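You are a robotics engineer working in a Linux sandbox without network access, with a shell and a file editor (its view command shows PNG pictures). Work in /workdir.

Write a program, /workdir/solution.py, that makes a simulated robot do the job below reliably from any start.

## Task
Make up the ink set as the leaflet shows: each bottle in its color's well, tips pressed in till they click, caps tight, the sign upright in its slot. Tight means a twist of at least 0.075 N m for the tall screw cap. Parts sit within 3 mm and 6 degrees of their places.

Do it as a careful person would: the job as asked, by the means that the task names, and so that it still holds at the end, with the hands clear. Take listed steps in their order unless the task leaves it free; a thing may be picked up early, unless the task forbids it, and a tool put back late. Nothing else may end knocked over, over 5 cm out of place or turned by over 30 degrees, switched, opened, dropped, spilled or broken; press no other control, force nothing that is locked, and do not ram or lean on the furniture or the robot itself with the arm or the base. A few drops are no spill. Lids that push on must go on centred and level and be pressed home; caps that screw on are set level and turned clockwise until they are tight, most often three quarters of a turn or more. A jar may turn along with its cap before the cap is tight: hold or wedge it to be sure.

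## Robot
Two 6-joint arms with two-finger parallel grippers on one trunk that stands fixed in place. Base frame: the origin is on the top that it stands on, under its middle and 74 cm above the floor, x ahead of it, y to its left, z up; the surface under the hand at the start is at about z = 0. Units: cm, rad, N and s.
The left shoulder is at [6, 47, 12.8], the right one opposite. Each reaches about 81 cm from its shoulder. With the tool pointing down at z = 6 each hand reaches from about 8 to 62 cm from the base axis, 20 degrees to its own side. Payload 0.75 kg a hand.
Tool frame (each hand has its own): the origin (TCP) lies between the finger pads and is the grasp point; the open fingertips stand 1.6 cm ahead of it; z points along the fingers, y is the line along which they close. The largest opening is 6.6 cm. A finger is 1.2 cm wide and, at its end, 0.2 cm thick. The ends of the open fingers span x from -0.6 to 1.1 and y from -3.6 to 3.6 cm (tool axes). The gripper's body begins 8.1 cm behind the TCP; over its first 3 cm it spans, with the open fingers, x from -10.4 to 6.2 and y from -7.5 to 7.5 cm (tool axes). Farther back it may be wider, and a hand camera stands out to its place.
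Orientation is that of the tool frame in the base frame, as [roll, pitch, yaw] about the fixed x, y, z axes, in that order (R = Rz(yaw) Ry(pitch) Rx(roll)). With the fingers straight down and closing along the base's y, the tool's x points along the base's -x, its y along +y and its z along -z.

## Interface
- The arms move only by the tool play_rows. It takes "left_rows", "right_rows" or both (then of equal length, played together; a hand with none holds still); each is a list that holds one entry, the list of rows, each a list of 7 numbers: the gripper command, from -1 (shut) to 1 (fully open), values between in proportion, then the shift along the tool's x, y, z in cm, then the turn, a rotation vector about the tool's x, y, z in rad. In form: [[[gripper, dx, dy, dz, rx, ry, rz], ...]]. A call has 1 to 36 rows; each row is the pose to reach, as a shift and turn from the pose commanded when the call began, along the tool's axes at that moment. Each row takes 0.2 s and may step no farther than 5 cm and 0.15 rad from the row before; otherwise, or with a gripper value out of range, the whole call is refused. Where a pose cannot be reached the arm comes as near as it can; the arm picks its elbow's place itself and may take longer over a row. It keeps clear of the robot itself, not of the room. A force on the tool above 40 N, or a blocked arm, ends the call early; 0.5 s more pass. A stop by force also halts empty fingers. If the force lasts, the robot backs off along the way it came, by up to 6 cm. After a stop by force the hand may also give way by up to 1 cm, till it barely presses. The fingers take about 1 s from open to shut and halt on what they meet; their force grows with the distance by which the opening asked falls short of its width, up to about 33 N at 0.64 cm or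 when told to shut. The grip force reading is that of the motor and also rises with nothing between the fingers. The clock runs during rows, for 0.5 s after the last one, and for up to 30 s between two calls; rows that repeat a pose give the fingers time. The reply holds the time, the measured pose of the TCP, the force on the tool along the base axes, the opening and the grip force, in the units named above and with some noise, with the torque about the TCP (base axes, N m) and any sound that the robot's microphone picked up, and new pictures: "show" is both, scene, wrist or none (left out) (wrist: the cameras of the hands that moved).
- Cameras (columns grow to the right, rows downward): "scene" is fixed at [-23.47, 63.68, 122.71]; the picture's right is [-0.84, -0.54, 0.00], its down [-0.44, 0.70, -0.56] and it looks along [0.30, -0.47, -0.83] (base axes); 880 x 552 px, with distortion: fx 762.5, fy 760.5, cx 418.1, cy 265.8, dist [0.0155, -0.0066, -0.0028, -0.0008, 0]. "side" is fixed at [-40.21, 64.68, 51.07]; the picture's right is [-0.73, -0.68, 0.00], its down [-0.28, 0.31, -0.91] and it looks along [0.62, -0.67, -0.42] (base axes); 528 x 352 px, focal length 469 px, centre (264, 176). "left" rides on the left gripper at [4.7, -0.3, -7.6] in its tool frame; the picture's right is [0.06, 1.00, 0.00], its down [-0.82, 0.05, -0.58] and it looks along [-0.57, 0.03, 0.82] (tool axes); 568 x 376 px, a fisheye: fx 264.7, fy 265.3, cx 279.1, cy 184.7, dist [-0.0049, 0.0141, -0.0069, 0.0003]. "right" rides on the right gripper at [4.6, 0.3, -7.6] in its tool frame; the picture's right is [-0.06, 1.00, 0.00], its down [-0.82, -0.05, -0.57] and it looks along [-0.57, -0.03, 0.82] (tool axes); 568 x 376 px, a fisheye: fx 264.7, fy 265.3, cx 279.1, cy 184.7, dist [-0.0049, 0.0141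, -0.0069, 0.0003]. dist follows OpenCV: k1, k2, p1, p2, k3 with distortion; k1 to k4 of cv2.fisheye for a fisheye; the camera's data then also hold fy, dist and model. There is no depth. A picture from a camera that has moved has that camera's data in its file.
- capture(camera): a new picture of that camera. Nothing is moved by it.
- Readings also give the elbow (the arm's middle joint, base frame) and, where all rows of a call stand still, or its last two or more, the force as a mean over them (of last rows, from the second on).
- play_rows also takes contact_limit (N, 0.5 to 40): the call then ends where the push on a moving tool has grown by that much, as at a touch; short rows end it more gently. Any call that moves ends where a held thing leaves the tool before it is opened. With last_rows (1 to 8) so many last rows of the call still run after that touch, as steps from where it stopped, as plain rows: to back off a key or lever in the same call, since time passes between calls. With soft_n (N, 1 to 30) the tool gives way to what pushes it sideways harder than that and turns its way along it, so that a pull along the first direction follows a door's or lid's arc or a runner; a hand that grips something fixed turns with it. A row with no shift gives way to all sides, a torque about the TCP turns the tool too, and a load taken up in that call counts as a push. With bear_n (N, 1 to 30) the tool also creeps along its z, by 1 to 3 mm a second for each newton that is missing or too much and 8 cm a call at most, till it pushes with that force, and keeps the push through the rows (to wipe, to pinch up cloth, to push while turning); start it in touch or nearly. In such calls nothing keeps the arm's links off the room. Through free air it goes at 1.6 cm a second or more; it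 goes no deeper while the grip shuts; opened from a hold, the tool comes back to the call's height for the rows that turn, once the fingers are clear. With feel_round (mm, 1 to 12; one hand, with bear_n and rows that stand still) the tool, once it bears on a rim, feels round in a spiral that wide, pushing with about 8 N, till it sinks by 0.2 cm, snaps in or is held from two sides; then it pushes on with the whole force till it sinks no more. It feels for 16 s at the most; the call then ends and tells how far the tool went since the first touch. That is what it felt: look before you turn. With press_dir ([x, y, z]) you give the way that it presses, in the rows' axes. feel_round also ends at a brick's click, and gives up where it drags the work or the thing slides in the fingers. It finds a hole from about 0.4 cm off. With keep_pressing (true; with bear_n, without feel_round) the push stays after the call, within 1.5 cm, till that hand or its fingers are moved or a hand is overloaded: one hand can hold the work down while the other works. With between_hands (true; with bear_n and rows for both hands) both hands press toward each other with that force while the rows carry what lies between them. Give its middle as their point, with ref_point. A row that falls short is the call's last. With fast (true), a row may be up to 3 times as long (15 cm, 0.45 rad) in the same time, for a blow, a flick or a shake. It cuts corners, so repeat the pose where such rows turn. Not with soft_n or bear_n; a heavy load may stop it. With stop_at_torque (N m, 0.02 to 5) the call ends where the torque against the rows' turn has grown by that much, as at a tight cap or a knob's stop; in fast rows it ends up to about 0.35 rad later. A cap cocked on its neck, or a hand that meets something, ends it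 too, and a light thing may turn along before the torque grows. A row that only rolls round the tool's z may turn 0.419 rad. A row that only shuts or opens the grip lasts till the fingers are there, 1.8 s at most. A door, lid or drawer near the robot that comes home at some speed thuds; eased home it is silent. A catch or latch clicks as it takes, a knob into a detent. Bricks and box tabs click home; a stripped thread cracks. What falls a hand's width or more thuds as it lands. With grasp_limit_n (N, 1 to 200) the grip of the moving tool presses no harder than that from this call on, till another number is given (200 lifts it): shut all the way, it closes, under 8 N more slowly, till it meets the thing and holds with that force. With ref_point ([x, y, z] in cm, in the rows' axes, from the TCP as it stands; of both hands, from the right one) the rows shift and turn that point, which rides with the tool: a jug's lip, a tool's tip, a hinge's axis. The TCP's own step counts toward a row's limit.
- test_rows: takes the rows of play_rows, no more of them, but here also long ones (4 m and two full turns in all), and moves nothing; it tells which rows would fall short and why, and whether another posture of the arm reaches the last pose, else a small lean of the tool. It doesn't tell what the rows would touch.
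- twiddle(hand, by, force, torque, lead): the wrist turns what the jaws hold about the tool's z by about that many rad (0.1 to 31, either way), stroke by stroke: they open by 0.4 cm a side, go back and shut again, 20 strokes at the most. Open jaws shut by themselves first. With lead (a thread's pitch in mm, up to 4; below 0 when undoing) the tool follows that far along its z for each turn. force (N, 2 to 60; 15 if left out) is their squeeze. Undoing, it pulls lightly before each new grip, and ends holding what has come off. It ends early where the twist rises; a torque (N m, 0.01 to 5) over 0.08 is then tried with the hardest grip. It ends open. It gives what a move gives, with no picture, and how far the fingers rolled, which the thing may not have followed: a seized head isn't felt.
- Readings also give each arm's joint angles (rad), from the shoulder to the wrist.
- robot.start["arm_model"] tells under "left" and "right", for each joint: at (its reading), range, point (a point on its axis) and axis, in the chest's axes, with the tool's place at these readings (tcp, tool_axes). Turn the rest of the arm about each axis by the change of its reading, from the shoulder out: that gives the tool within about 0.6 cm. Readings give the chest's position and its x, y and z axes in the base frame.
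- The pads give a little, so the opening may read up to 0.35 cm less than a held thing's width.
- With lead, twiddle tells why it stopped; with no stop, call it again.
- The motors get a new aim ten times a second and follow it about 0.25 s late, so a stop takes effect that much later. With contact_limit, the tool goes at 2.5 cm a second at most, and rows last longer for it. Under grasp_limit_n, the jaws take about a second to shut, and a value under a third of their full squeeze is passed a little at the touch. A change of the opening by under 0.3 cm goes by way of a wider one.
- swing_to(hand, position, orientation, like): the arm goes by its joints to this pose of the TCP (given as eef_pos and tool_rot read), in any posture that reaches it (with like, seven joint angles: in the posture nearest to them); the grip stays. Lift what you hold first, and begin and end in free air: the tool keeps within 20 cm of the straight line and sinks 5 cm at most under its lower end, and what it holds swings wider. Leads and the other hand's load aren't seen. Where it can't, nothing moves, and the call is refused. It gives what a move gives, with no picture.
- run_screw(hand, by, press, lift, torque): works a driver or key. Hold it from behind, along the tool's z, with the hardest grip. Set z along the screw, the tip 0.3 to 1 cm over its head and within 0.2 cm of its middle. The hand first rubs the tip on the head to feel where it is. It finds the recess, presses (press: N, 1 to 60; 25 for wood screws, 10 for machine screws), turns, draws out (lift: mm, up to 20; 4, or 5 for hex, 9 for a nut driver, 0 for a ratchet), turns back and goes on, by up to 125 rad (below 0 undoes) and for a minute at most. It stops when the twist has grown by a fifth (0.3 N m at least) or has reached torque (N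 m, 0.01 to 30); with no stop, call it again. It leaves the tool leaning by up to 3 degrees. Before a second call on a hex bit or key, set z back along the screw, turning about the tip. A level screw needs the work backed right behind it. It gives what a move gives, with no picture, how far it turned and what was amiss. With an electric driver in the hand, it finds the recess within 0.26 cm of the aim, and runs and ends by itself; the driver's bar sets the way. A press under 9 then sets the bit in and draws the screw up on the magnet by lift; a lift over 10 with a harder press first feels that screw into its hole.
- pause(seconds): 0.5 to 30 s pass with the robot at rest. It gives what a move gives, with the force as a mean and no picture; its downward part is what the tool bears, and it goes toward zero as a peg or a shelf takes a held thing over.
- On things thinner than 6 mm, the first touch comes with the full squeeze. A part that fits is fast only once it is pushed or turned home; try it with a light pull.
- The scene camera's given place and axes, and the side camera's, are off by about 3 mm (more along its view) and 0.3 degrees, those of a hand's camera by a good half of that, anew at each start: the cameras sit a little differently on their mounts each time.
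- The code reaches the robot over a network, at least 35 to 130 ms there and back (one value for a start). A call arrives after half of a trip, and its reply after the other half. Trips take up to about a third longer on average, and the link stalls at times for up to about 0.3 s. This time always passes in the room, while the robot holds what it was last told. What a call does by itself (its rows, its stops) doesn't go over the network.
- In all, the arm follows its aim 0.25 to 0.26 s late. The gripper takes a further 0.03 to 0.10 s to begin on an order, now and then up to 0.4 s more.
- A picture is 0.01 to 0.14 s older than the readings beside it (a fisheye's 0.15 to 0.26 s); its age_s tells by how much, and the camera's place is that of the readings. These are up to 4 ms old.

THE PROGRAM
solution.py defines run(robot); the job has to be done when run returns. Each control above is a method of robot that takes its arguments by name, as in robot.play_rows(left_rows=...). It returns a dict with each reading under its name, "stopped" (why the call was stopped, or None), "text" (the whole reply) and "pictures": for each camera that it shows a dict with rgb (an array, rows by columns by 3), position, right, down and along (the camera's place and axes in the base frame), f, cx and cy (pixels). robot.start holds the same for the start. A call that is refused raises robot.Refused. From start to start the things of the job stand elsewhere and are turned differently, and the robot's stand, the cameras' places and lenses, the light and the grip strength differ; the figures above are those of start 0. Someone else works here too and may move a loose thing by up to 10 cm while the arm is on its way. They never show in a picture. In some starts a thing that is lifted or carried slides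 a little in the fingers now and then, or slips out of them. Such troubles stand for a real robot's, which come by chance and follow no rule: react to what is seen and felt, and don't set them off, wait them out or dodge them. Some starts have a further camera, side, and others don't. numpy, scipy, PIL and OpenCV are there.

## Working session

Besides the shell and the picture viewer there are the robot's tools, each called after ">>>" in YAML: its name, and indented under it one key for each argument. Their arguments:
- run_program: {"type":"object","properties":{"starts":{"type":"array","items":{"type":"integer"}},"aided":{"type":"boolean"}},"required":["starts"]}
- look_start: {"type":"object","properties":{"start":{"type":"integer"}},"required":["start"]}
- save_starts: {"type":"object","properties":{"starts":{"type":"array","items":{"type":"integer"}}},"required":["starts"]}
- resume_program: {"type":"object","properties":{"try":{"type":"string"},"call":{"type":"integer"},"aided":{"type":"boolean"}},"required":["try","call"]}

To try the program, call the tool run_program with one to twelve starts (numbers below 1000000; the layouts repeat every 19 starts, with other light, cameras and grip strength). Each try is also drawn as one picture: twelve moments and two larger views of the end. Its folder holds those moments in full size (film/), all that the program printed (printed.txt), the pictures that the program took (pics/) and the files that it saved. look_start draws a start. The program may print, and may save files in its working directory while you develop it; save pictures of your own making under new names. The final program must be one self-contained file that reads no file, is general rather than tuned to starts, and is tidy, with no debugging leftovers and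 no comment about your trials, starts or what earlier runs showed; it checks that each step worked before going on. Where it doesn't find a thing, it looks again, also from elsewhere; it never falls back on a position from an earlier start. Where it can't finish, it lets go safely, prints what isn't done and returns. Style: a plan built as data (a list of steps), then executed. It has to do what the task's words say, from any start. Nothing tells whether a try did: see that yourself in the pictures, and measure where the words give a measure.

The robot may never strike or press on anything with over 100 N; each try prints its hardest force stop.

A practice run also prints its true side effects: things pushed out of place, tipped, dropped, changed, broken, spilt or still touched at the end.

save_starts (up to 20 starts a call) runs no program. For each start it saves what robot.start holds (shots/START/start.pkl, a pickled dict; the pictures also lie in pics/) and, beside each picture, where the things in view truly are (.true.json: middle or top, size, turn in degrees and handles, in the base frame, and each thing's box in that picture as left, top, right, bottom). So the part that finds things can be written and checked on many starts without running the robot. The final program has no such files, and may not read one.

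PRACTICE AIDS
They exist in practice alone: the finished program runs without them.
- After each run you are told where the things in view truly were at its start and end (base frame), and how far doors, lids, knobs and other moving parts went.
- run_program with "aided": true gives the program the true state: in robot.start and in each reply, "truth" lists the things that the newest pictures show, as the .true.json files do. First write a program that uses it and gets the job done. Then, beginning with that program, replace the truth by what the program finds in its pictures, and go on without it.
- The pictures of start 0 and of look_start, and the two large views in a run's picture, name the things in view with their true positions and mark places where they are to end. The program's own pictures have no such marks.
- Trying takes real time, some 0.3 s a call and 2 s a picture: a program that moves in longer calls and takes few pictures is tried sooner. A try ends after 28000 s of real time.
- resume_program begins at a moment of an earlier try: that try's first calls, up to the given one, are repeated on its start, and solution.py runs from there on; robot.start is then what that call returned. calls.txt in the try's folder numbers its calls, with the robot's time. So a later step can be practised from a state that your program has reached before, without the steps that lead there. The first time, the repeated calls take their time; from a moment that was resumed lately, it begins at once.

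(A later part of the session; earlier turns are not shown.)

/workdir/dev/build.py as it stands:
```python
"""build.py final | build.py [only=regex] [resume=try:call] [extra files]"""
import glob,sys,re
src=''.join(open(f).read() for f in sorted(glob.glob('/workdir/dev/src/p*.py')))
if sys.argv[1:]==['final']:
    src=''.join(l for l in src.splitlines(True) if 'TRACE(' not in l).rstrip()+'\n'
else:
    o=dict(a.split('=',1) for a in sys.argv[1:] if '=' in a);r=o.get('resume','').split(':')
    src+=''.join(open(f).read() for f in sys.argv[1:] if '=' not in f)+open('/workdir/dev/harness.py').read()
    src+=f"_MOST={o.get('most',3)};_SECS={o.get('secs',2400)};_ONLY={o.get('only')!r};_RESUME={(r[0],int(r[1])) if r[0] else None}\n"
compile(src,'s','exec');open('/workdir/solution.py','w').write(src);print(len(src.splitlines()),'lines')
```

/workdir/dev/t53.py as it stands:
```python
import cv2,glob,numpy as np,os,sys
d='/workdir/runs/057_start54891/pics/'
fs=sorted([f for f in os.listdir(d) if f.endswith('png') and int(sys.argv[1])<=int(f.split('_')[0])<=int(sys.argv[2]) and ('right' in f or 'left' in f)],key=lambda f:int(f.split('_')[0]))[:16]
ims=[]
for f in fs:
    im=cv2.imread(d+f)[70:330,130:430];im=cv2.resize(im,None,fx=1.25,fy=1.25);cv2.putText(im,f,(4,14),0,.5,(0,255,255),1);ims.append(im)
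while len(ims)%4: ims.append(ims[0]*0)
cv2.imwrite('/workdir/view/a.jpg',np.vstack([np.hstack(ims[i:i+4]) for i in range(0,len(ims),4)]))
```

View /workdir/view/a.jpg

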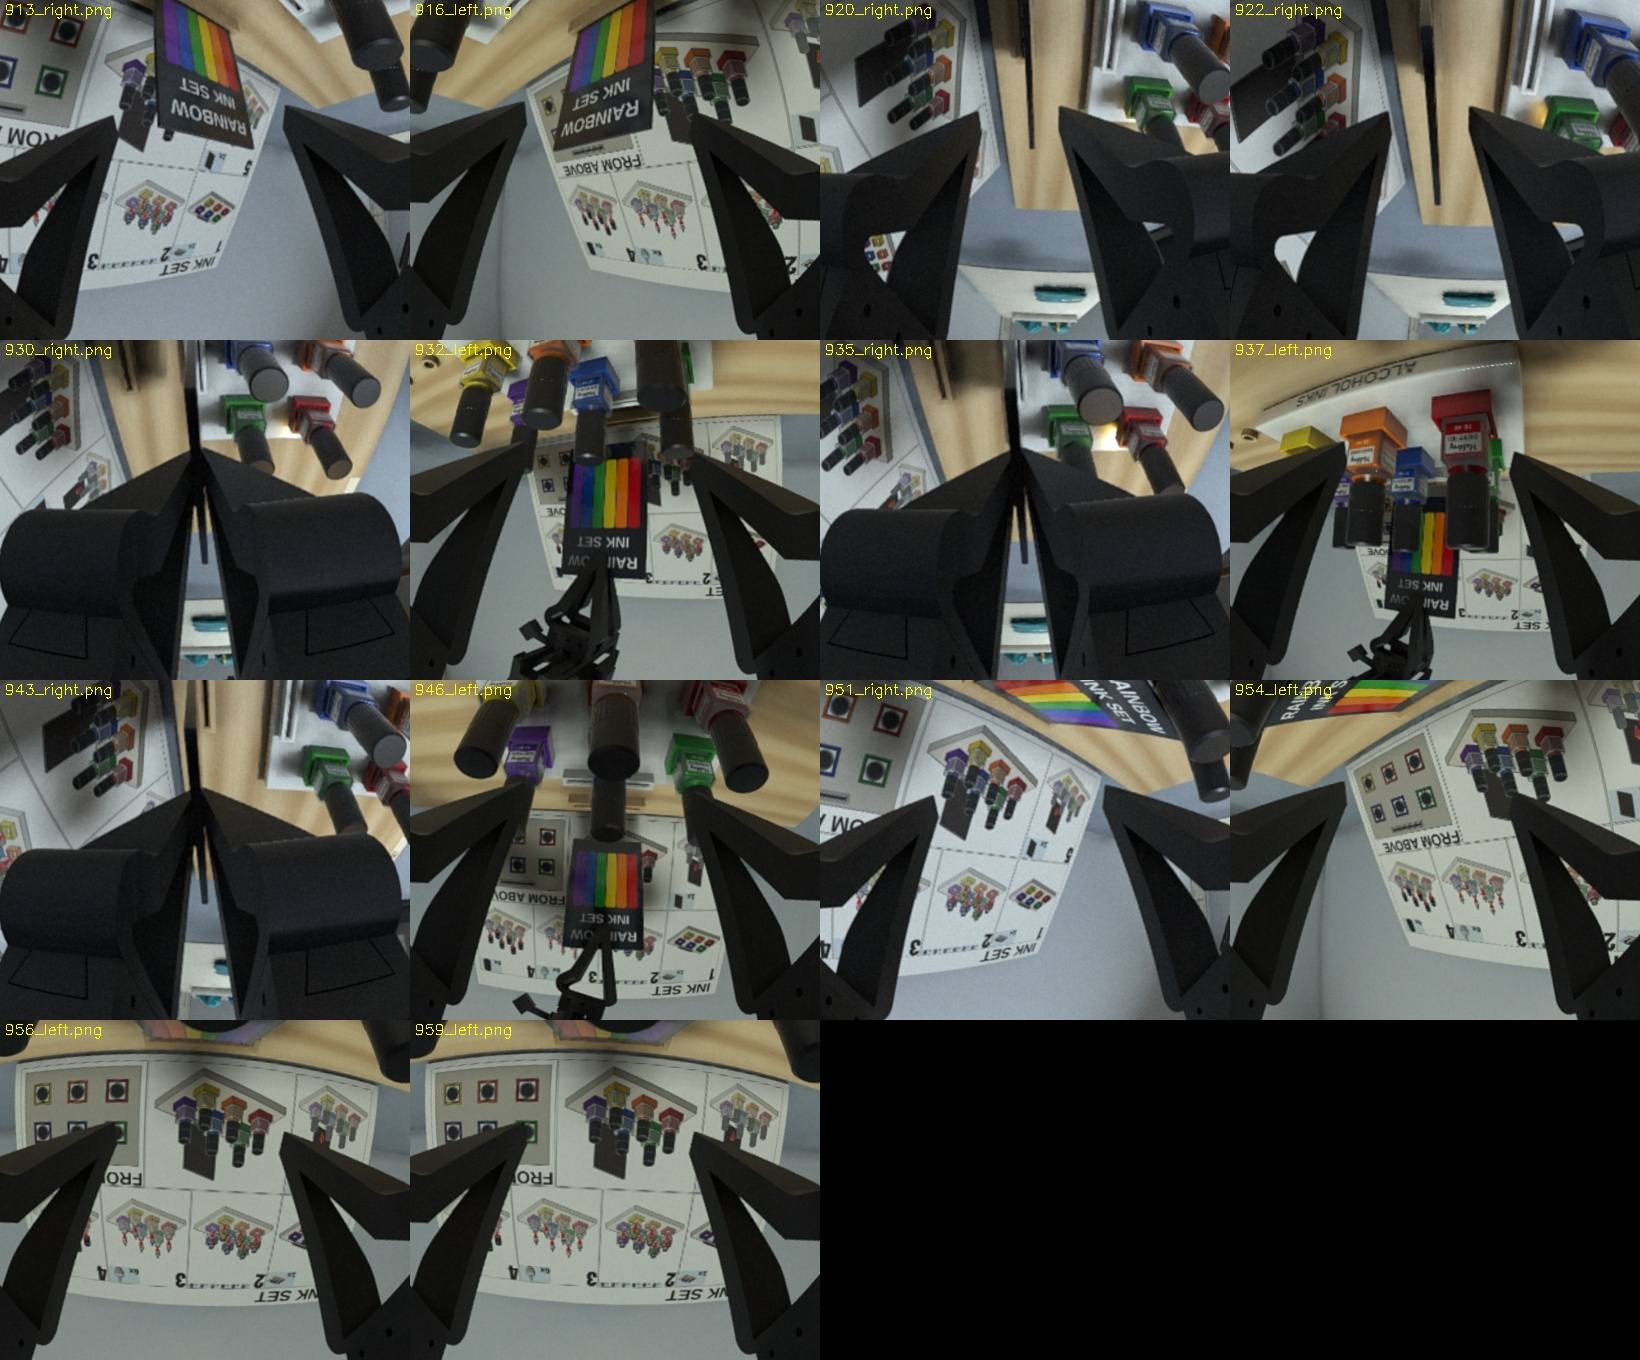

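```bash
cd /workdir; cat dev/src/p7_bench.py | grep -v TRACE | cut -c1-140; cat dev/src/p9_plan.py
```

```text
# ---------------------------------------------------------------------------------------------
# The bench: what stands where, getting about, looking and searching
# ---------------------------------------------------------------------------------------------

# Poses (place, facing, tilt) of the right hand, mirrored for the left: over the tray for calibrating,
# and in the robot's base frame for a first survey of the table.
CALIBRATION_POSES = [((-5, -8, 19), 1.0, 0), ((-5, -3, 17), -0.2, 0.1), ((-2, -10, 18), 2.2, 0.35)]
SURVEY_POSES = [((22, -28, 19), 2.9, 0), ((13, -27, 19), -0.2, 0), ((33, -30, 19), -0.1, 0), ((44, -38, 19), 1.4, 0)]

# Places in the tool frame at which the hand's camera has a good view of a thing.
STAND_OFFS = [(0, 0, 11), (0, 0, 14), (0, 0, 18), (-9, 0, 12), (-15, 0, 12)]

# How far the tray may slide and turn on the board between two looks.
TRAY_SLIP = np.array([0.15, 0.15, 0.012])

# Heights to which a hand may rise at the start and at the end of its way, lowest first.
LIFTS = sorted(itertools.product((0, 3, 6, 10, 15), repeat=2), key=sum)


class Bench:
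    def __init__(self, robot):
        self.robot = robot
        self.arms = [Arm(robot, "left"), Arm(robot, "right")]
        self.base, self.board, self.fixed = np.eye(4), np.eye(4), []
        self.bottles = {name: Part(f"{name} bottle", BOTTLE, bottle_edges(colour), bottle_contrast(colour), 0.4)
                        for name, colour in COLOURS.items()}
        self.tips = [Part("tip", TIP, tip_edges, tip_contrast, 0.43) for _ in COLOURS]
        self.caps = [Part("cap", CAP, cap_edges, cap_contrast, 0.66) for _ in COLOURS]
        self.sign = Part("sign", SIGN, sign_edges, cap_contrast, 0.5)
        self.parts = [*self.bottles.values(), *self.caps, *self.tips, self.sign]
        self.false_leads = []  # where a part seemed to be, but was not to be had
        self.patience = 14  # rounds of looking in a search; fewer once the table has been combed in vain

    def solids(self, *left_out):
        parts = [part for part in self.parts if part.pose is not None and part not in left_out]
        return self.fixed + [solid for part in parts for solid in moved(part.pose, part.kind.solids)]

    def loose_parts(self):
        return [part for part in self.parts if part.pose is not None and not part.fitted and part is not self.sign]

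    def other(self, arm):
        return self.arms[arm is self.arms[0]]

    def table_cells(self, step):
        """Spots on the table that a hand can reach."""
        cells = flat_grid(60, 60, step)
        own = apply(inverse(self.base), cells)
        reach = np.min([np.linalg.norm(own[:, :2] - arm.shoulder[:2], axis=1) for arm in self.arms], axis=0)
        return clear_of(self.fixed, cells[(own[:, 0] > -2) & (np.abs(own[:, 1]) < 53) & (reach < 66), :2], 0.35)

    def free_spots(self, part):
        """Level spots with room around them, on which a part can be set down."""
        if part is self.sign:
            return []
        cells = clear_of(self.solids(part), self.table_cells(2), 4.5)
        around = floor_height(cells[:, None] + circle(4.5, 0, 8)[:, :2])
        ahead = apply(inverse(self.base), np.c_[cells, around[:, 0]])[:, 0]
        cells = cells[(np.ptp(around, axis=1) == 0) & (ahead > 12)]
        points = np.c_[cells, floor_height(cells) + 1]
        room = Obstacles(self.solids(part)).distances(points).min(0)
        reach = np.array([np.linalg.norm(points - arm.place, axis=1) for arm in self.arms])
        scores = np.minimum(room, 8) - 0.1 * np.linalg.norm(points - part.middle, axis=1) + 2 * (reach.max(0) < 56)
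        scores -= 0.3 * np.maximum(np.abs(reach.min(0) - 40) - 8, 0)
        return [spot for spot, _ in itertools.islice(peaks(scores + 100, cells, 9, 0), 10)]

    # Getting about

    def travel(self, arm, goal):
        """Take a hand to these joint readings by the lowest way that is clear of everything."""
        other = self.other(arm)
        obstacles = Obstacles(FLOORS + self.solids(arm.part) + other.limbs() + other.hand())
        openings = [arm.opening] if arm.part else [arm.opening, arm.asked_opening]
        clouds = [HAND_POINTS, np.vstack([points for gap in openings for points in both_fingers(FINGER_POINTS, gap)])]
        if arm.part:
            clouds += [apply(arm.held @ solid.pose, skin(-solid.half, solid.half)) for solid in arm.part.kind.solids]

        def room(q):
            tool = arm.tool_at(q)
            return min(arm_room(arm, q), *(obstacles.clearance(apply(tool, cloud)) for cloud in clouds))

        def way(start, end, needed):
            for up, down in LIFTS:
                corners = [start, *[arm.lifted(start, up)][:up], *[arm.lifted(end, down)][:down], end]
                path = [q for here, there in zip(corners, corners[1:]) for q in arm.line_to(there, here)]
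                if all(room(q) > needed for q in path):
                    return path
            return []

        margins = min(room(arm.q), room(goal), 2.2) - np.array([0.3, 1.2] if goal is HOME else [0.3])
        postures = arm.lifted(goal, 6), arm.lifted(arm.q, 6), HOME
        detours = [[np.where(JOINT[WAIST], waist, q)] for waist in (0.9, 0.1, 1.4) for q in postures]
        for margin, stops in itertools.product(margins, [[], *detours]):
            legs = [way(start, end, margin) for start, end in zip((arm.q, *stops), (*stops, goal))]
            if all(legs):
                return arm.follow([q for leg in legs for q in leg])
        raise NoWay(f"the {arm.side} hand has no clear way")

    def go_home(self, arm):
        if np.abs(arm.q - HOME).max() > 0.1 and not arm.part:
            self.travel(arm, HOME)

    def visit(self, arm, goal):
        self.go_home(self.other(arm))
        self.travel(arm, goal)

    # Looking

    def look(self, arm):
        arm.play([arm.aim], show="wrist")
        if arm.side not in arm.reply["pictures"]:
            raise Trouble(f"the {arm.side} camera gave no picture")
        if arm.part:
            arm.part.pose = arm.tool @ arm.held
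        other = self.other(arm)
        other.note(arm.reply)
        at_work = floor_height(arm.tool[:2, 3]) == TRAY_Z and (arm.part or any(part.fitted for part in self.parts))
        slip = TRAY_SLIP * (X if arm.part is self.sign else 1)  # over the slot, neither end of the tray is in sight
        view, tray = arm.view(arm.reply["pictures"][arm.side], arm.limbs() + other.limbs() + other.hand(), self.board,
                              self.solids()[len(STATION):], slip if at_work else 0)
        self.follow_tray(tray, view)
        return view

    def follow_tray(self, tray, view):
        """The world frame goes with the tray, so when that has slid, everything else shifts the other way."""
        back = inverse(tray)
        self.base, self.board, view.pose = back @ self.base, back @ self.board, back @ view.pose
        for arm in self.arms:
            arm.base = self.base
        for part in self.parts:
            if part.pose is not None and not part.fitted:
                part.pose = back @ part.pose

    def look_at(self, point, side):
        """Have a free hand look closely at a point, as nearly from this side as can be.  Gives one view or none."""
        choices = []
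        for arm, facing, tilt, place in itertools.product(self.arms, ANY_TURN, (0, 0.25, 0.5, 0.75), STAND_OFFS):
            tool = shift(*point) @ pointing_down(facing, tilt) @ inverse(shift(*place))
            q = arm.joints_for(tool, 0.1) if tool[2, 3] > 10.3 and not arm.part else None
            if q is not None:
                sight = apply(tool, arm.mount[:3, 3]) - point
                cost = 0.05 * np.linalg.norm(sight) + 0.03 * np.abs(q - arm.q).sum() - unit(sight) @ side
                choices.append((cost, arm, q))
        solids = self.solids() + [solid for arm in self.arms if arm.part for solid in arm.limbs() + arm.hand()]
        blockers = Obstacles([solid for solid in solids if Obstacles([solid]).clearance(point[None]) > 0.2])
        obstacles, hand = Obstacles(FLOORS + solids), np.vstack([HAND_POINTS, *both_fingers(FINGER_POINTS, WIDEST)])
        for _, arm, q in sorted(choices, key=lambda choice: choice[0]):
            tool = arm.tool_at(q)
            if (not blockers.hide(apply(tool, arm.mount[:3, 3]), point[None])[0]
                    and obstacles.clearance(apply(tool, hand)) > 2.2 and arm_room(arm, q) > 2):
                with contextlib.suppress(NoWay):
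                    arm.asked_opening = WIDEST
                    self.visit(arm, q)
                    return [self.look(arm)]
        return []

    def look_round(self, point, side):
        return self.look_at(point, side) + self.look_at(point, -side)

    def room_pictures(self):
        for name in ("scene", "side"):
            if name in self.robot.start["pictures"]:
                yield self.robot.capture(camera=name)["pictures"][name]

    def fixed_views(self):
        """Views of the room's cameras, with the arms out of the way."""
        for arm in self.arms:
            self.go_home(arm)
        robot = [solid for arm in self.arms for solid in arm.limbs() + arm.hand()]
        views = []
        for picture in self.room_pictures():
            view = View(picture, self.base @ camera_pose(picture), np.ones(3), robot)
            view.whiten()
            spread = np.diag([0.8, 0.8, 0.5, 0.006, 0.006, 0.01])
            place_view(view, self.board, np.zeros(3), spread, self.solids()[len(STATION):])
            views.append(view)
        return views

    def find_station(self):
        """Find the tray by its coloured wells: in the room's cameras, or else in those of the hands."""
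        for arm in self.arms:
            arm.follow(arm.line_to(HOME))
        guesses = np.array([shift(32 + x, y) @ turn(Z * yaw) for x, y, _ in flat_grid(16, 16, 0.8)
                            for yaw in np.linspace(-0.3, 0.3, 7)])
        hand_pictures = [self.robot.start["pictures"][arm.side] for arm in self.arms]
        for picture in itertools.chain(self.room_pictures(), hand_pictures):
            view = View(picture, camera_pose(picture), np.ones(3))
            view.pose = inverse(best_well_match(view, guesses)[0]) @ view.pose
            fit, _ = place_view(view, self.board, np.zeros(3), np.diag([0.8, 0.8, 0.3, 0.005, 0.005, 0.05]))
            if fit.share > 0.3:
                break
        else:
            raise Trouble("the tray is not to be seen")
        tray = levelled(camera_pose(picture) @ inverse(view.pose))
        self.base = inverse(shift(*tray[:3, 3]) if view.fisheye else tray)  # a hand's own heading is not known yet
        for arm in self.arms:
            arm.base = self.base
        feet = [solid for arm in self.arms for solid in arm.foot()]
        self.fixed = STATION + FIXTURES + WALLS + moved(self.base, MAST) + feet
        self.sign.pose = SIGN_IN_HOLDER

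    def survey(self):
        """Calibrate both arms on the tray, and look the table over."""
        views = []
        for arm in self.arms:
            arm.calibrate_mount(self.robot.start["pictures"][arm.side])
            for frame, poses in ((np.eye(4), CALIBRATION_POSES), (self.base, SURVEY_POSES)):
                for (x, y, z), facing, tilt in poses:
                    q = arm.joints_for(frame @ shift(x, y * arm.sign, z) @ pointing_down(facing * arm.sign, tilt))
                    if q is not None and arm_room(arm, q) > 2:
                        with contextlib.suppress(Trouble):
                            self.visit(arm, q)
                            views.append(self.look(arm))
        views += self.fixed_views()
        for _, alike in itertools.groupby([part for part in self.parts if part.pose is None], lambda part: part.name):
            self.search(list(alike), views)

    def search(self, parts, views, near=None):
        """Find these like parts, taking more views until they show: of doubtful spots, then of those least seen."""
        part, missing, visited = parts[0], list(parts), []
        for attempt in range(self.patience):
            cells, rough = self.table_cells(0.4), self.table_cells(2)
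            if near is not None and self.distrust(near) < 2:
                radius = 12 + attempt ** 2 / 2
                cells, rough = (grid[np.linalg.norm(grid - near[:2], axis=1) < radius] for grid in (cells, rough))
            doubts = []
            for pose, score, weight in sightings(views, part, cells, self.solids(), len(missing) + 3 + attempt):
                middle = middle_of(part.kind, pose)
                taken = Obstacles(self.solids()).clearance(middle[None]) < 0.6 * part.kind.radius
                if taken or len(doubts) == len(missing):
                    continue
                score -= 0.15 * part.sure * self.distrust(middle) * max(1 - attempt / 10, 0)
                inspected = any(np.linalg.norm(middle - spot) < 3 for spot in visited)
                if weight > 16 and (score > 0.85 * part.sure if inspected else score > part.sure and is_upright(pose)):
                    missing.pop().pose = pose
                elif score > 0.55 * part.sure and not inspected:
                    doubts.append((middle, X if abs(pose[2, 2]) > 0.5 else pose[:3, 2]))
            if not missing:
                return
            for spot, side in doubts or [(self.least_seen(clear_of(self.solids(), rough, 0.35), views, visited), X)]:
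                visited.append(spot)
                views += self.look_round(spot, side)
        self.patience = max(self.patience // 2, 4)

    def distrust(self, point):
        return sum(np.linalg.norm((point - lead)[:2]) < 2.5 for lead in self.false_leads)

    def least_seen(self, cells, views, visited):
        points = np.c_[cells, floor_height(cells) + 1]
        cover = sum(view.sees(points, view.blockers(self.solids())) * (view.scale(points) / 12) ** 2 for view in views)
        cover = cover + sum(np.linalg.norm(points - old, axis=1) < 6 for old in visited)
        near = np.linalg.norm(cells[:, None] - cells, axis=-1) < 6
        return points[(near @ (np.exp(-cover) * np.ones(len(cells)))).argmax()]




# ---------------------------------------------------------------------------------------------
# The plan
# ---------------------------------------------------------------------------------------------

Step = namedtuple("Step", "goal action arguments needs")
ATTEMPTS = 8


def make_plan():
    """The leaflet's steps in its order, each taken through the wells from left to right."""
    inks = sorted(COLOURS, key=lambda name: (-COLOURS[name].well[1], -COLOURS[name].well[0]))
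    return [Step("tray found", Job.find_station, (), None),
            Step("table surveyed", Job.survey, (), "tray found"),
            Step("parts out of tight corners", Job.clear_corners, (), "table surveyed"),
            *(Step(f"{ink} bottle in its well", Job.seat_bottle, (ink,), "table surveyed") for ink in inks),
            *(Step(f"{ink} tip clicked in", Job.press_tip_in, (ink,), f"{ink} bottle in its well") for ink in inks),
            *(Step(f"{ink} cap tight", Job.screw_cap_on, (ink,), f"{ink} tip clicked in") for ink in inks),
            Step("sign in its slot", Job.stand_sign, (), "table surveyed"),
            Step("hands clear", Job.clear_hands, (), "tray found")]


def carry_out(job, step):
    """Take a step, and take it again after trouble.  Tells whether it has worked."""
    troubles = Trouble, job.robot.Refused, ValueError  # the last is raised by a fit with nothing to go on
    job.setbacks, attempts = [], 0
    while attempts < ATTEMPTS:
        try:
            TRACE("STEP", step.goal, CHECKPOINT(job, step))
            step.action(job, *step.arguments)
            return True
        except troubles as trouble:
            print(f"{step.goal}: {trouble}")
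            TRACE("TROUBLE", trouble, _tb.format_exc() if isinstance(trouble, ValueError) else "")
            attempts += getattr(trouble, "attempts_used", 1)
            with contextlib.suppress(*troubles):
                job.recover(trouble)
    return False


def run(robot):
    job, done = Job(robot), {None}
    for step in make_plan():
        if step.needs in done and carry_out(job, step):
            done.add(step.goal)
        else:
            print(f"Not done: {step.goal}")
```

```bash
cd /workdir; sed -i 's/057_start54891/061_start401112/' dev/t53.py; python dev/t53.py 517 584; sed -n 505,545p runs/061_start401112/calls.txt | awk '{printf "%s:%s ",$1,$2}'; grep -rhi "stopped on its way" runs/*/printed.txt | sort | uniq -c | sort -rn | head; grep -rh "STOP" runs/0[3-5]*/printed.txt | cut -c1-200 | sed 's/[0-9.-]\+/N/g' | sort | uniq -c | sort -rn | head -8
```

```text
505:1013.0 506:1015.2 507:1016.0 508:1017.6 509:1018.4 510:1019.6 511:1020.6 512:1021.6 513:1022.6 514:1023.3 515:1024.1 516:1024.9 517:1025.9 518:1027.5 519:1028.2 520:1029.0 521:1030.6 522:1031.5 523:1032.3 524:1033.9 525:1037.3 526:1037.3 527:1037.5 528:1042.9 529:1043.7 530:1047.7 531:1053.7 532:1054.5 533:1060.9 534:1064.9 535:1065.7 536:1069.8 537:1073.2 538:1074.0 539:1084.3 540:1085.1 541:1090.1 542:1090.9 543:1100.2 544:1104.0 545:1104.7       7 purple tip clicked in: the right arm was stopped on its way
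      6 purple cap tight: the right arm was stopped on its way
      5 table surveyed: the right arm was stopped on its way
      5 red bottle in its well: the left arm was stopped on its way
      4 yellow tip clicked in: the right arm was stopped on its way
      3 yellow bottle in its well: the left arm was stopped on its way
      3 orange bottle in its well: the left arm was stopped on its way
      1 table surveyed: the left arm was stopped on its way
      1 sign in its slot: the left arm was stopped on its way
      1 blue tip clicked in: the right arm was stopped on its way
```

View /workdir/view/a.jpg

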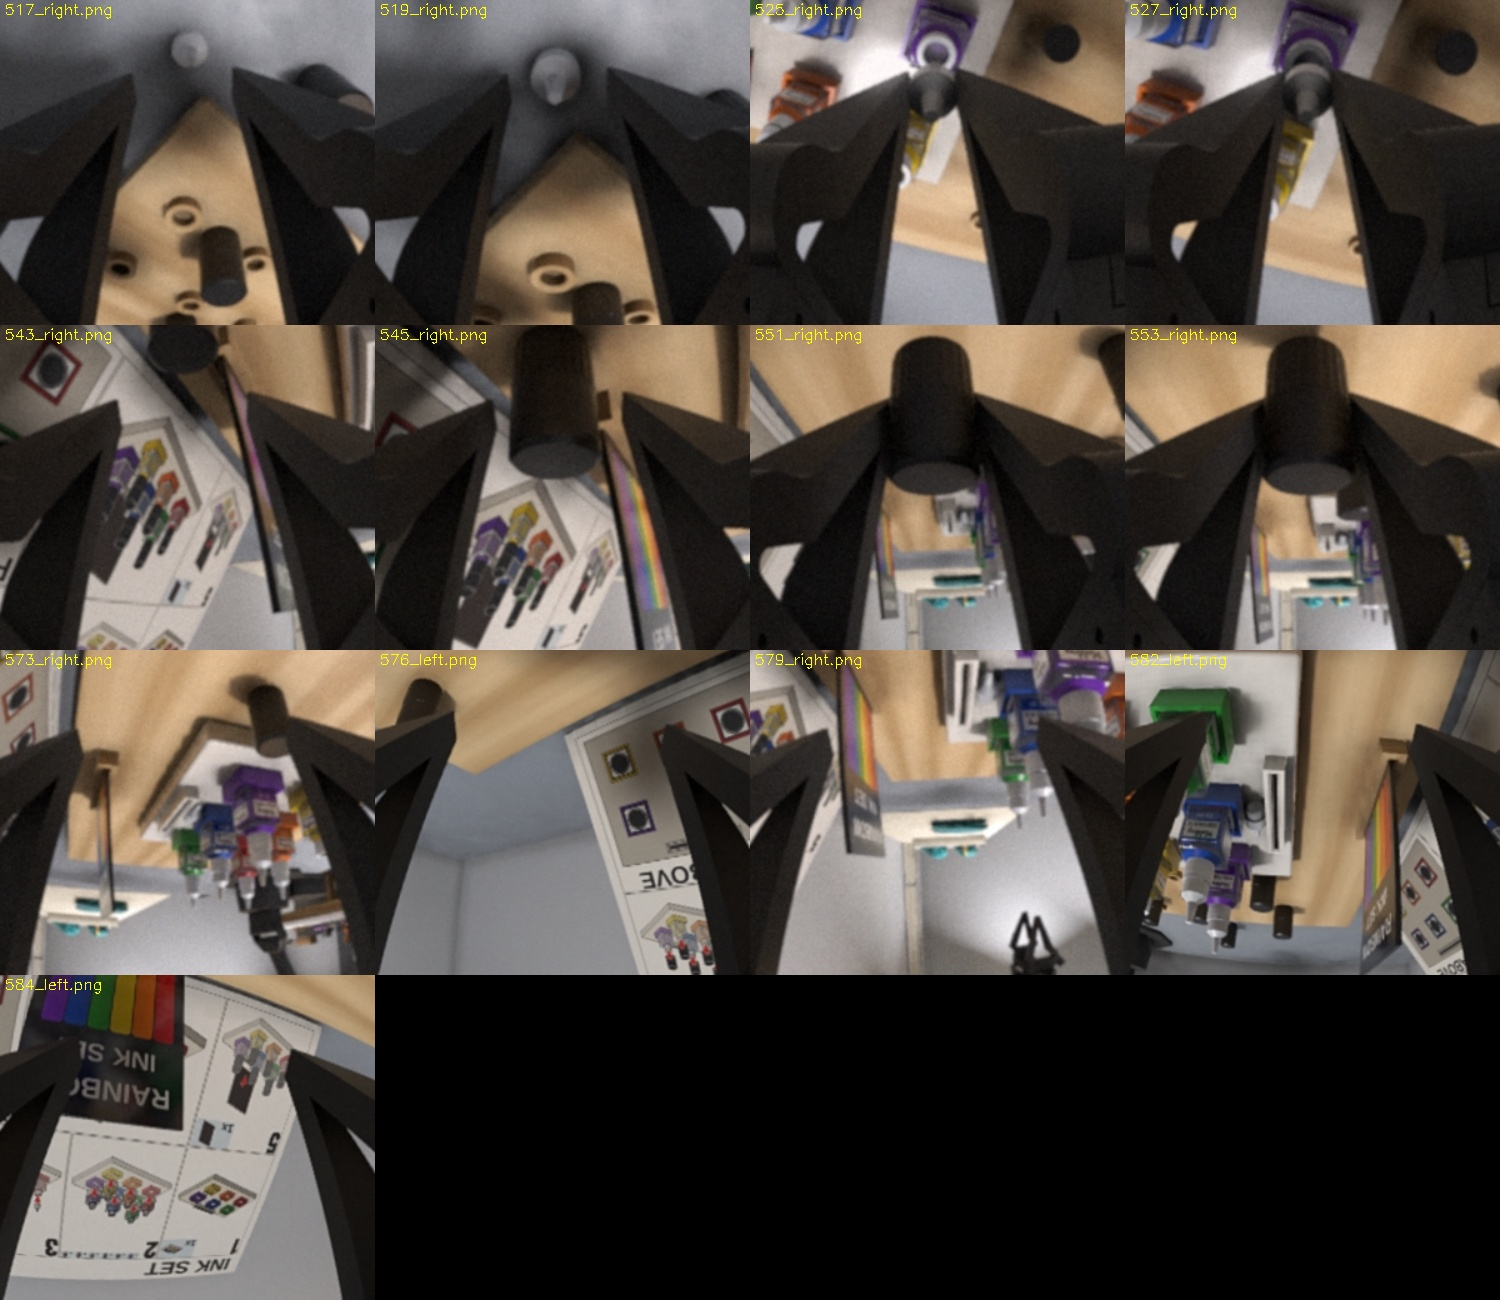

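```bash
cd /workdir; python dev/t53.py 313 392; sed -n 280,335p runs/061_start401112/calls.txt | awk '{printf "%s:%.1f ",$1,$2-p; p=$2}'
```

```text
280:607.5 281:0.8 282:1.7 283:0.8 284:1.1 285:1.0 286:0.9 287:1.0 288:1.6 289:2.8 290:0.8 291:4.2 292:0.8 293:4.1 294:1.7 295:0.8 296:1.4 297:1.0 298:1.0 299:0.9 300:1.0 301:1.0 302:0.8 303:0.8 304:0.7 305:0.9 306:0.8 307:0.7 308:0.8 309:1.0 310:1.6 311:1.0 312:0.7 313:1.8 314:0.7 315:1.2 316:1.0 317:0.9 318:1.2 319:0.8 320:0.8 321:0.8 322:0.8 323:1.2 324:1.5 325:1.0 326:0.8 327:2.9 328:0.8 329:4.1 330:4.8 331:0.8 332:5.0 333:0.0 334:0.2 335:7.1 
```

View /workdir/view/a.jpg

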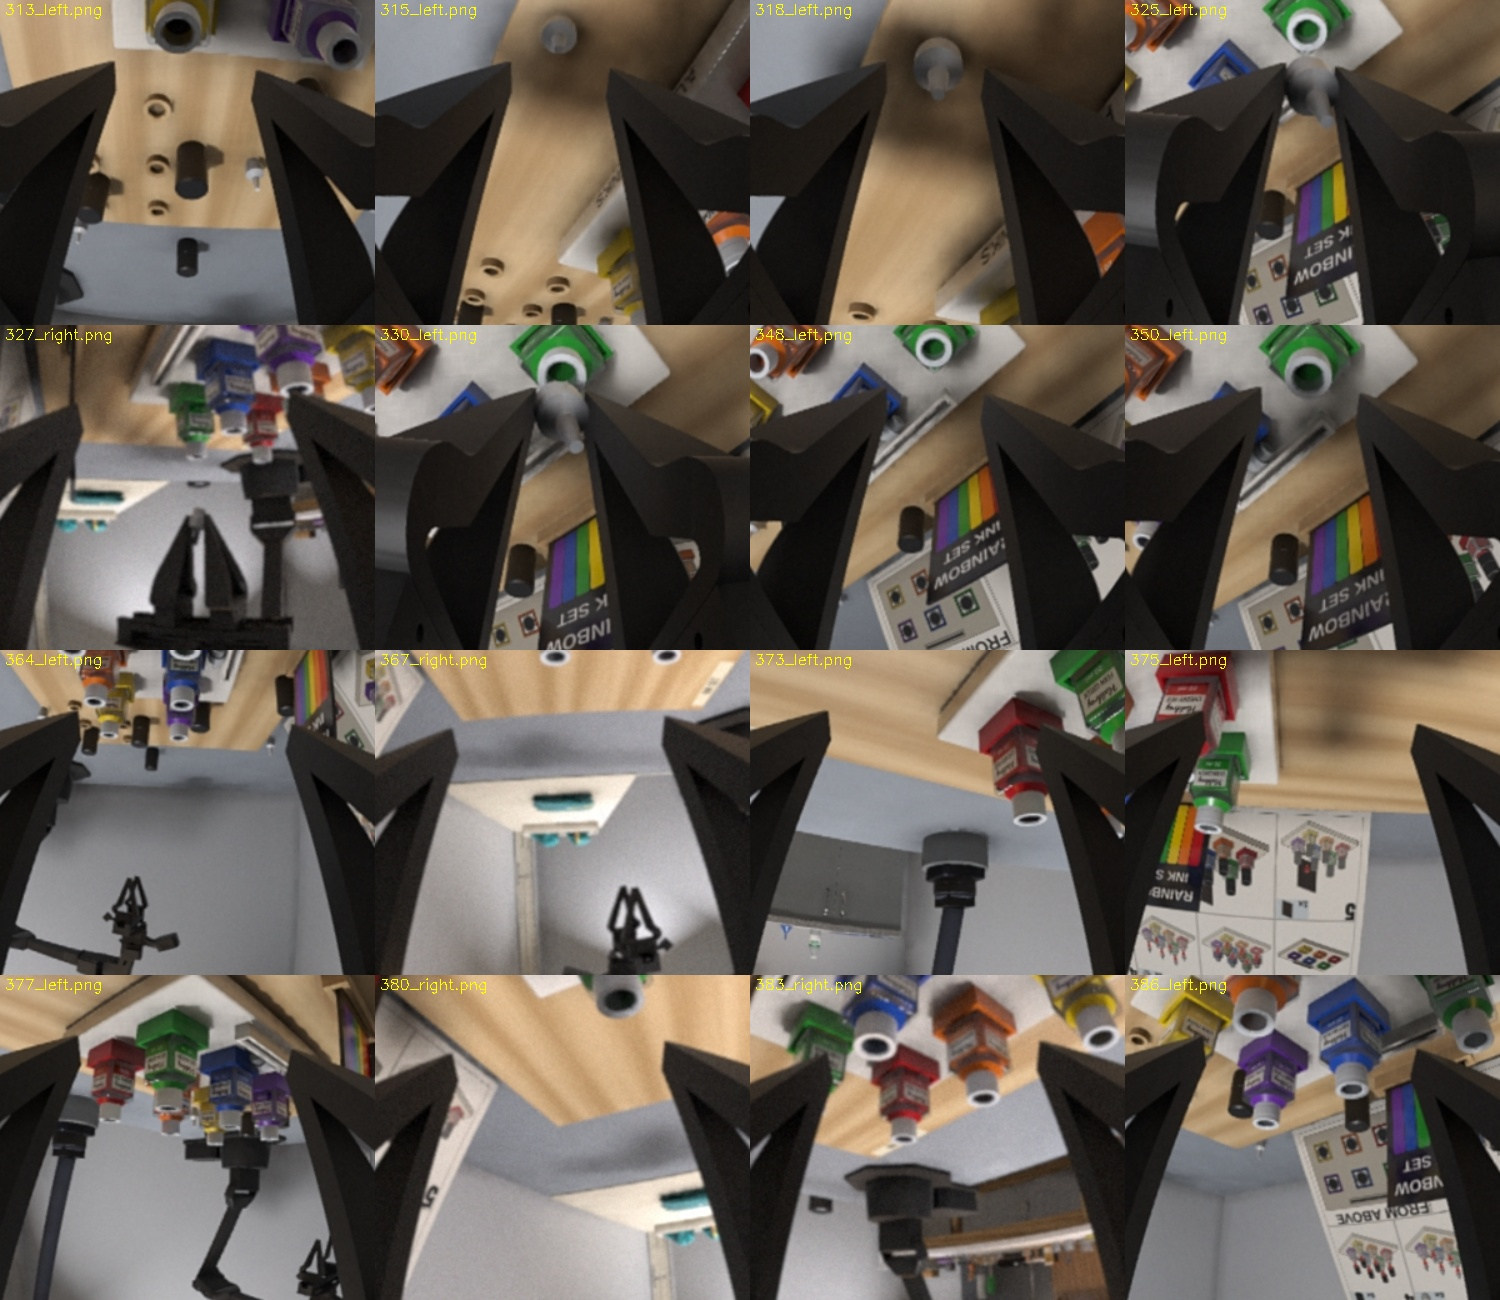

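```bash
cd /workdir; grep -n "^def fit_in_hand" -B75 -A45 solution.py | cut -d- -f2- | cut -c1-130; grep -n "def calibrate_mount" -A32 solution.py | cut -d- -f2-; grep -n "def KEEP" -A22 dev/*.py build.py | cut -c1-170 | head -40; grep -ln "inhand" dev/t*.py | tail -3; ls -d runs/0[45]*/ | wc -l; ls runs/*/*inhand* 2>/dev/null | wc -l
```

```text
def outline_scores(views, model, pose, offsets, others):
    """How well a model's outline shows with the pose shifted by each offset, and how much of it is in sight."""
    total, weight = np.zeros(len(offsets)), 0.0
    for view in views:
        outlines, blockers = model(apply(inverse(pose), view.eye)), view.blockers(others)
        worth = min(view.scale(pose[:3, 3]), 20) / sum(len(edges.points) for edges in outlines)
        for edges in outlines:
            points, normals = apply(pose, edges.points), edges.normals @ pose[:3, :3].T
            seen = view.sees(points, blockers)
            points, normals = points[seen], normals[seen]
            outward = unit(view.project(points + 0.01 * normals) - view.project(points))
            doubled = np.c_[outward[:, 0] ** 2 - outward[:, 1] ** 2, 2 * outward.prod(1)]
            pixels = view.project(points + offsets[:, None])
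            match = (sample(view.grain, pixels) * doubled).sum(-1)
            total += worth * np.where(edges.inside(sample(view.image, pixels - 2 * outward)), match, 0).sum(1)
            weight += worth * len(points)
    return total / (weight + 2), weight


def flat_grid(reach_x, reach_y, step):
    lines = [np.arange(-reach, reach + step / 2, step) for reach in (reach_x, reach_y, 0)]
    return np.array(list(itertools.product(*lines)))


Sighting = namedtuple("Sighting", "pose score weight")


def middle_of(kind, pose):
    return apply(pose, Z * kind.height / 2)


def best_near(views, part, pose, pivot, turns, offsets, others, toll=0.2):
    """The best of a pose's shifted and then turned variants.  The farther off one is, the better it has to fit."""
    choices = []
    for vector in turns:
        swing = shift(*pivot) @ turn(vector) @ shift(*-pivot)
        scores = outline_scores(views, part.edges, swing @ pose, offsets @ swing[:3, :3].T, others)[0]
        scores -= toll * np.hypot(np.linalg.norm(offsets, axis=1), 4 * np.linalg.norm(vector))
        choices.append((scores.max(), swing @ shift(*offsets[scores.argmax()]) @ pose))
    return max(choices, key=lambda choice: choice[0])[1]


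def fitted(views, part, guess, pivot, spread, others):
    pose = fit_bodies(views, [Body(part.edges, guess, spread)], pivot, others).poses[0]
    scores, weight = outline_scores(views, part.edges, pose, np.zeros((1, 3)), others)
    return Sighting(pose, scores[0], weight)


def open_at_foot(views, pose, others):
    """How much speaks for a cap being open at this pose's foot, as an open end is much darker than its rim."""
    evidence = 0.0
    for view, (z, outward) in itertools.product(views, ((0, -1), (CAP.height, 1))):
        end, rim = (apply(pose, circle(radius, z, 12)) for radius in (0.4, 1.05))
        if outward * unit(view.eye - end[0]) @ pose[:3, 2] > 0.33 and view.sees(end, view.blockers(others)).all():
            inside, around = (np.median(sample(view.image, view.project(points))) + 1 for points in (end, rim))
            trust = min(around / 10, 1) * np.clip(view.scale(end[0]) / 6 - 1.3, 0, 1)
            evidence += outward * trust * np.clip((inside / around - 0.65) / 0.3, -1, 1)
    return evidence


def refined(views, part, pose, others, doubt=0.3):
    """Fit a part that rests within about this distance of a pose."""
    if part.kind is SIGN:
        pivot, spread = pose[:3, 3], [0.08, 0.1, 0.03, 0.003, 0.015, 0.012]
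        turns, offsets = np.outer(np.arange(-0.14, 0.15, 0.02), Y), flat_grid(0, 0.3, 0.1)
    else:
        pivot, spread = middle_of(part.kind, pose), [0.06, 0.06, 0.03, 0, 0, 0.04]
        yaws = [0] if is_upright(pose) and part.kind is not BOTTLE else np.linspace(-0.4, 0.4, 5) * doubt
        turns, offsets = np.outer(yaws, Z), flat_grid(doubt, doubt, 0.06)
    guess = best_near(views, part, pose, pivot, turns, offsets, others)
    return fitted(views, part, guess, pivot, np.diag(spread), others)


770:def fit_in_hand(views, part, pose, tool, others, swivel=0.006):
    """Fit a part that the tool holds about at this pose."""
    spread = np.kron(np.eye(2), tool[:3, :3]) * [0.07, 0.015, 0.07, 0.002, swivel, 0.002]
    return fitted(views, part, pose, apply(tool, part.kind.pad), spread, others)


def slid_in_hand(views, part, pose, tool, others):
    """Fit a held part that may have slid and turned between the pads."""
    turns = np.outer(np.linspace(-1.4, 1.4, 15) / part.kind.height, tool[:3, 1])
    offsets = flat_grid(0.8, 0.8, 0.08)[:, :2] @ tool[:3, [0, 2]].T
    guess = best_near(views, part, pose, apply(tool, part.kind.pad), turns, offsets, others)
    return fit_in_hand(views, part, guess, tool, others, swivel=0.02)


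def examine(views, part, spot, others):
    """The resting pose near a spot in which the part fits the pictures best."""
    kind, found = part.kind, []
    point = np.array([*spot, floor_height(spot) + kind.radius])
    views = [view for view in views if view.sees(point[None], view.blockers(others))[0]]
    views = sorted(views, key=lambda view: -view.scale(point))[:5]
    ways = [(standing(*spot), 4 if kind is BOTTLE else 1, kind.radius),
            (lying(kind, *spot, 0), 8 if kind is CAP else 16, kind.height / 2)]
    for (pose, count, reach), level in itertools.product(ways, np.unique(floor_height(point + circle(1.2, 0)))):
        pose = raised(pose, level - floor_height(spot))
        turns, offsets = np.outer(ANY_TURN[:count], Z), flat_grid(reach + 0.3, kind.radius, kind.radius / 5)
        guess = best_near(views[:3], part, pose, point, turns, offsets, others, toll=0)
        found.append(refined(views, part, guess, others))
    best = max(found, key=lambda sighting: sighting.score)
    if kind is CAP and open_at_foot(views, best.pose, others) < 0:
        return best._replace(pose=best.pose @ shift(z=CAP.height) @ turn(X * np.pi))
    return best


def peaks(scores, cells, apart, least):
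    scores = scores.copy()
    while scores.max(initial=0) > least:
        best = cells[scores.argmax()]
        yield best, scores.max()
        scores[np.linalg.norm(cells - best, axis=1) < apart] = 0


def clear_of(solids, cells, margin):
    points = np.c_[cells, floor_height(cells) + 0.4]
    return cells[np.all([Obstacles([solid]).distances(points)[0] > margin for solid in solids], axis=0)]


1118:    def calibrate_mount(self, picture):
        """Find how the camera sits on its mount from where the empty fingers show."""
        view = View(picture, self.mount, self.balance)
        fit = fit_bodies([view], [Body(finger_edges(self.opening), np.eye(4), np.eye(6)[:, :3] * 0.17)], np.zeros(3))
        if fit.share > 0.5:
            self.mount = inverse(fit.poses[0]) @ self.mount

    def view(self, picture, solids, board, others, slip):
        """Place a picture by the station in it, which refines the arm's calibration.  Gives it and the tray's pose."""
        slopes = pose_jacobian(lambda errors: self.tool_at(self.q, errors) @ self.mount, self.errors)
        doubt = slopes @ self.covariance @ slopes.T + np.diag(POSE_NOISE ** 2)
        expected = self.tool @ self.mount
        view = View(picture, expected, self.balance, solids)
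        for outline in both_fingers(np.vstack([FINGER_OUTLINE, FINGER_ROOT]), self.opening):
            view.cover(apply(self.tool, outline))
        is_first = np.trace(doubt[3:, 3:]) > 0.03 ** 2
        if is_first:
            angles = np.radians(np.arange(-12, 12.1, 1.0))
            guesses = np.array([nudged(self.tool, np.r_[0, 0, 0, spin]) @ inverse(self.tool)
                                for spin in itertools.product(angles, angles, angles[::2])])
            view.pose = inverse(best_well_match(view, guesses)[0]) @ expected
            self.balance = self.balance * view.whiten()
        fit, tray = place_view(view, board, view.eye, np.linalg.cholesky(doubt), others, slip)
        if is_first and (fit.share < 0.4 or fit.found < 120):
            raise Trouble(f"the {self.side} camera does not show the tray")
        gain = self.covariance @ slopes.T @ np.linalg.inv(doubt)
        self.errors = self.errors + gain @ twist_between(expected, view.pose)
        self.covariance = self.covariance - gain @ (doubt - fit.covariance) @ gain.T
        return view, tray


# ---------------------------------------------------------------------------------------------
# Choosing grips
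dev/harness.py:48:def KEEP(tag,part,views,before,after,extra):
dev/harness.py-49-    plain=lambda S:[tuple(x) for x in S]
dev/harness.py-50-    with open('keep.pkl','ab') as f:
dev/harness.py-51-        _pk.dump((tag,_rec.n,part.name,[(v.call,v.pose,v.balance,np.packbits(v.free>0),plain(v.solids)) for v in views],before,after,plain(extra) if isi
dev/harness.py-52-                  [(t['centre']-_OFF,t['yaw'],t['tilt']) for t in _rec.truth if part.name in t['name']]),f)
dev/harness.py-53-    return ''
dev/harness.py-54-def CHECKPOINT(job,step):
dev/harness.py-55-    st=dict(n=_rec.n,goal=step.goal,base=job.base,more=dict(board=job.board),fixed=[tuple(x) for x in job.fixed],
dev/harness.py-56-        arms=[{k:v for k,v in a.__dict__.items() if k not in('robot','reply','part')} for a in job.arms],
dev/harness.py-57-        parts=[{k:v for k,v in p.__dict__.items() if k not in('kind','edges','contrast','sure','bottle')} for p in job.parts],on={p.bottle.name.split()[
dev/harness.py-58-    with open('states.pkl','ab') as f: _pk.dump(st,f)
dev/harness.py-59-    return f'cpu {_time.process_time():.0f}'
dev/harness.py-60-def _all(f):
dev/harness.py-61-    f=open(f,'rb')
dev/harness.py-62-    while True:
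dev/harness.py-63-        try: yield _pk.load(f)
dev/harness.py-64-        except Exception: return
dev/harness.py-65-_run=run
dev/harness.py-66-def run(robot):
dev/harness.py-67-    global _rec,_tf,_OFF,_T0;_T0=_time.time()
dev/harness.py-68-    _tf=open('trace.txt','w');_rec=_Rec(robot);t=_time.time()
dev/harness.py-69-    s=int(_re.search(r'start(\d+)',_os.getcwd()).group(1))%19
dev/harness.py-70-    _OFF=np.array([29.4+[0,5,-5,5,5,5,5,-5,5,0,0,-5,5,-5,-5,5,0,-5,0][s],[0,-5,5,5,-5,5,5,0,0,0,5,5,5,5,5,0,5,5,0][s],0])
dev/t48.py
dev/t5.py
dev/t51.py
96
0grep: build.py: No such file or directory
```

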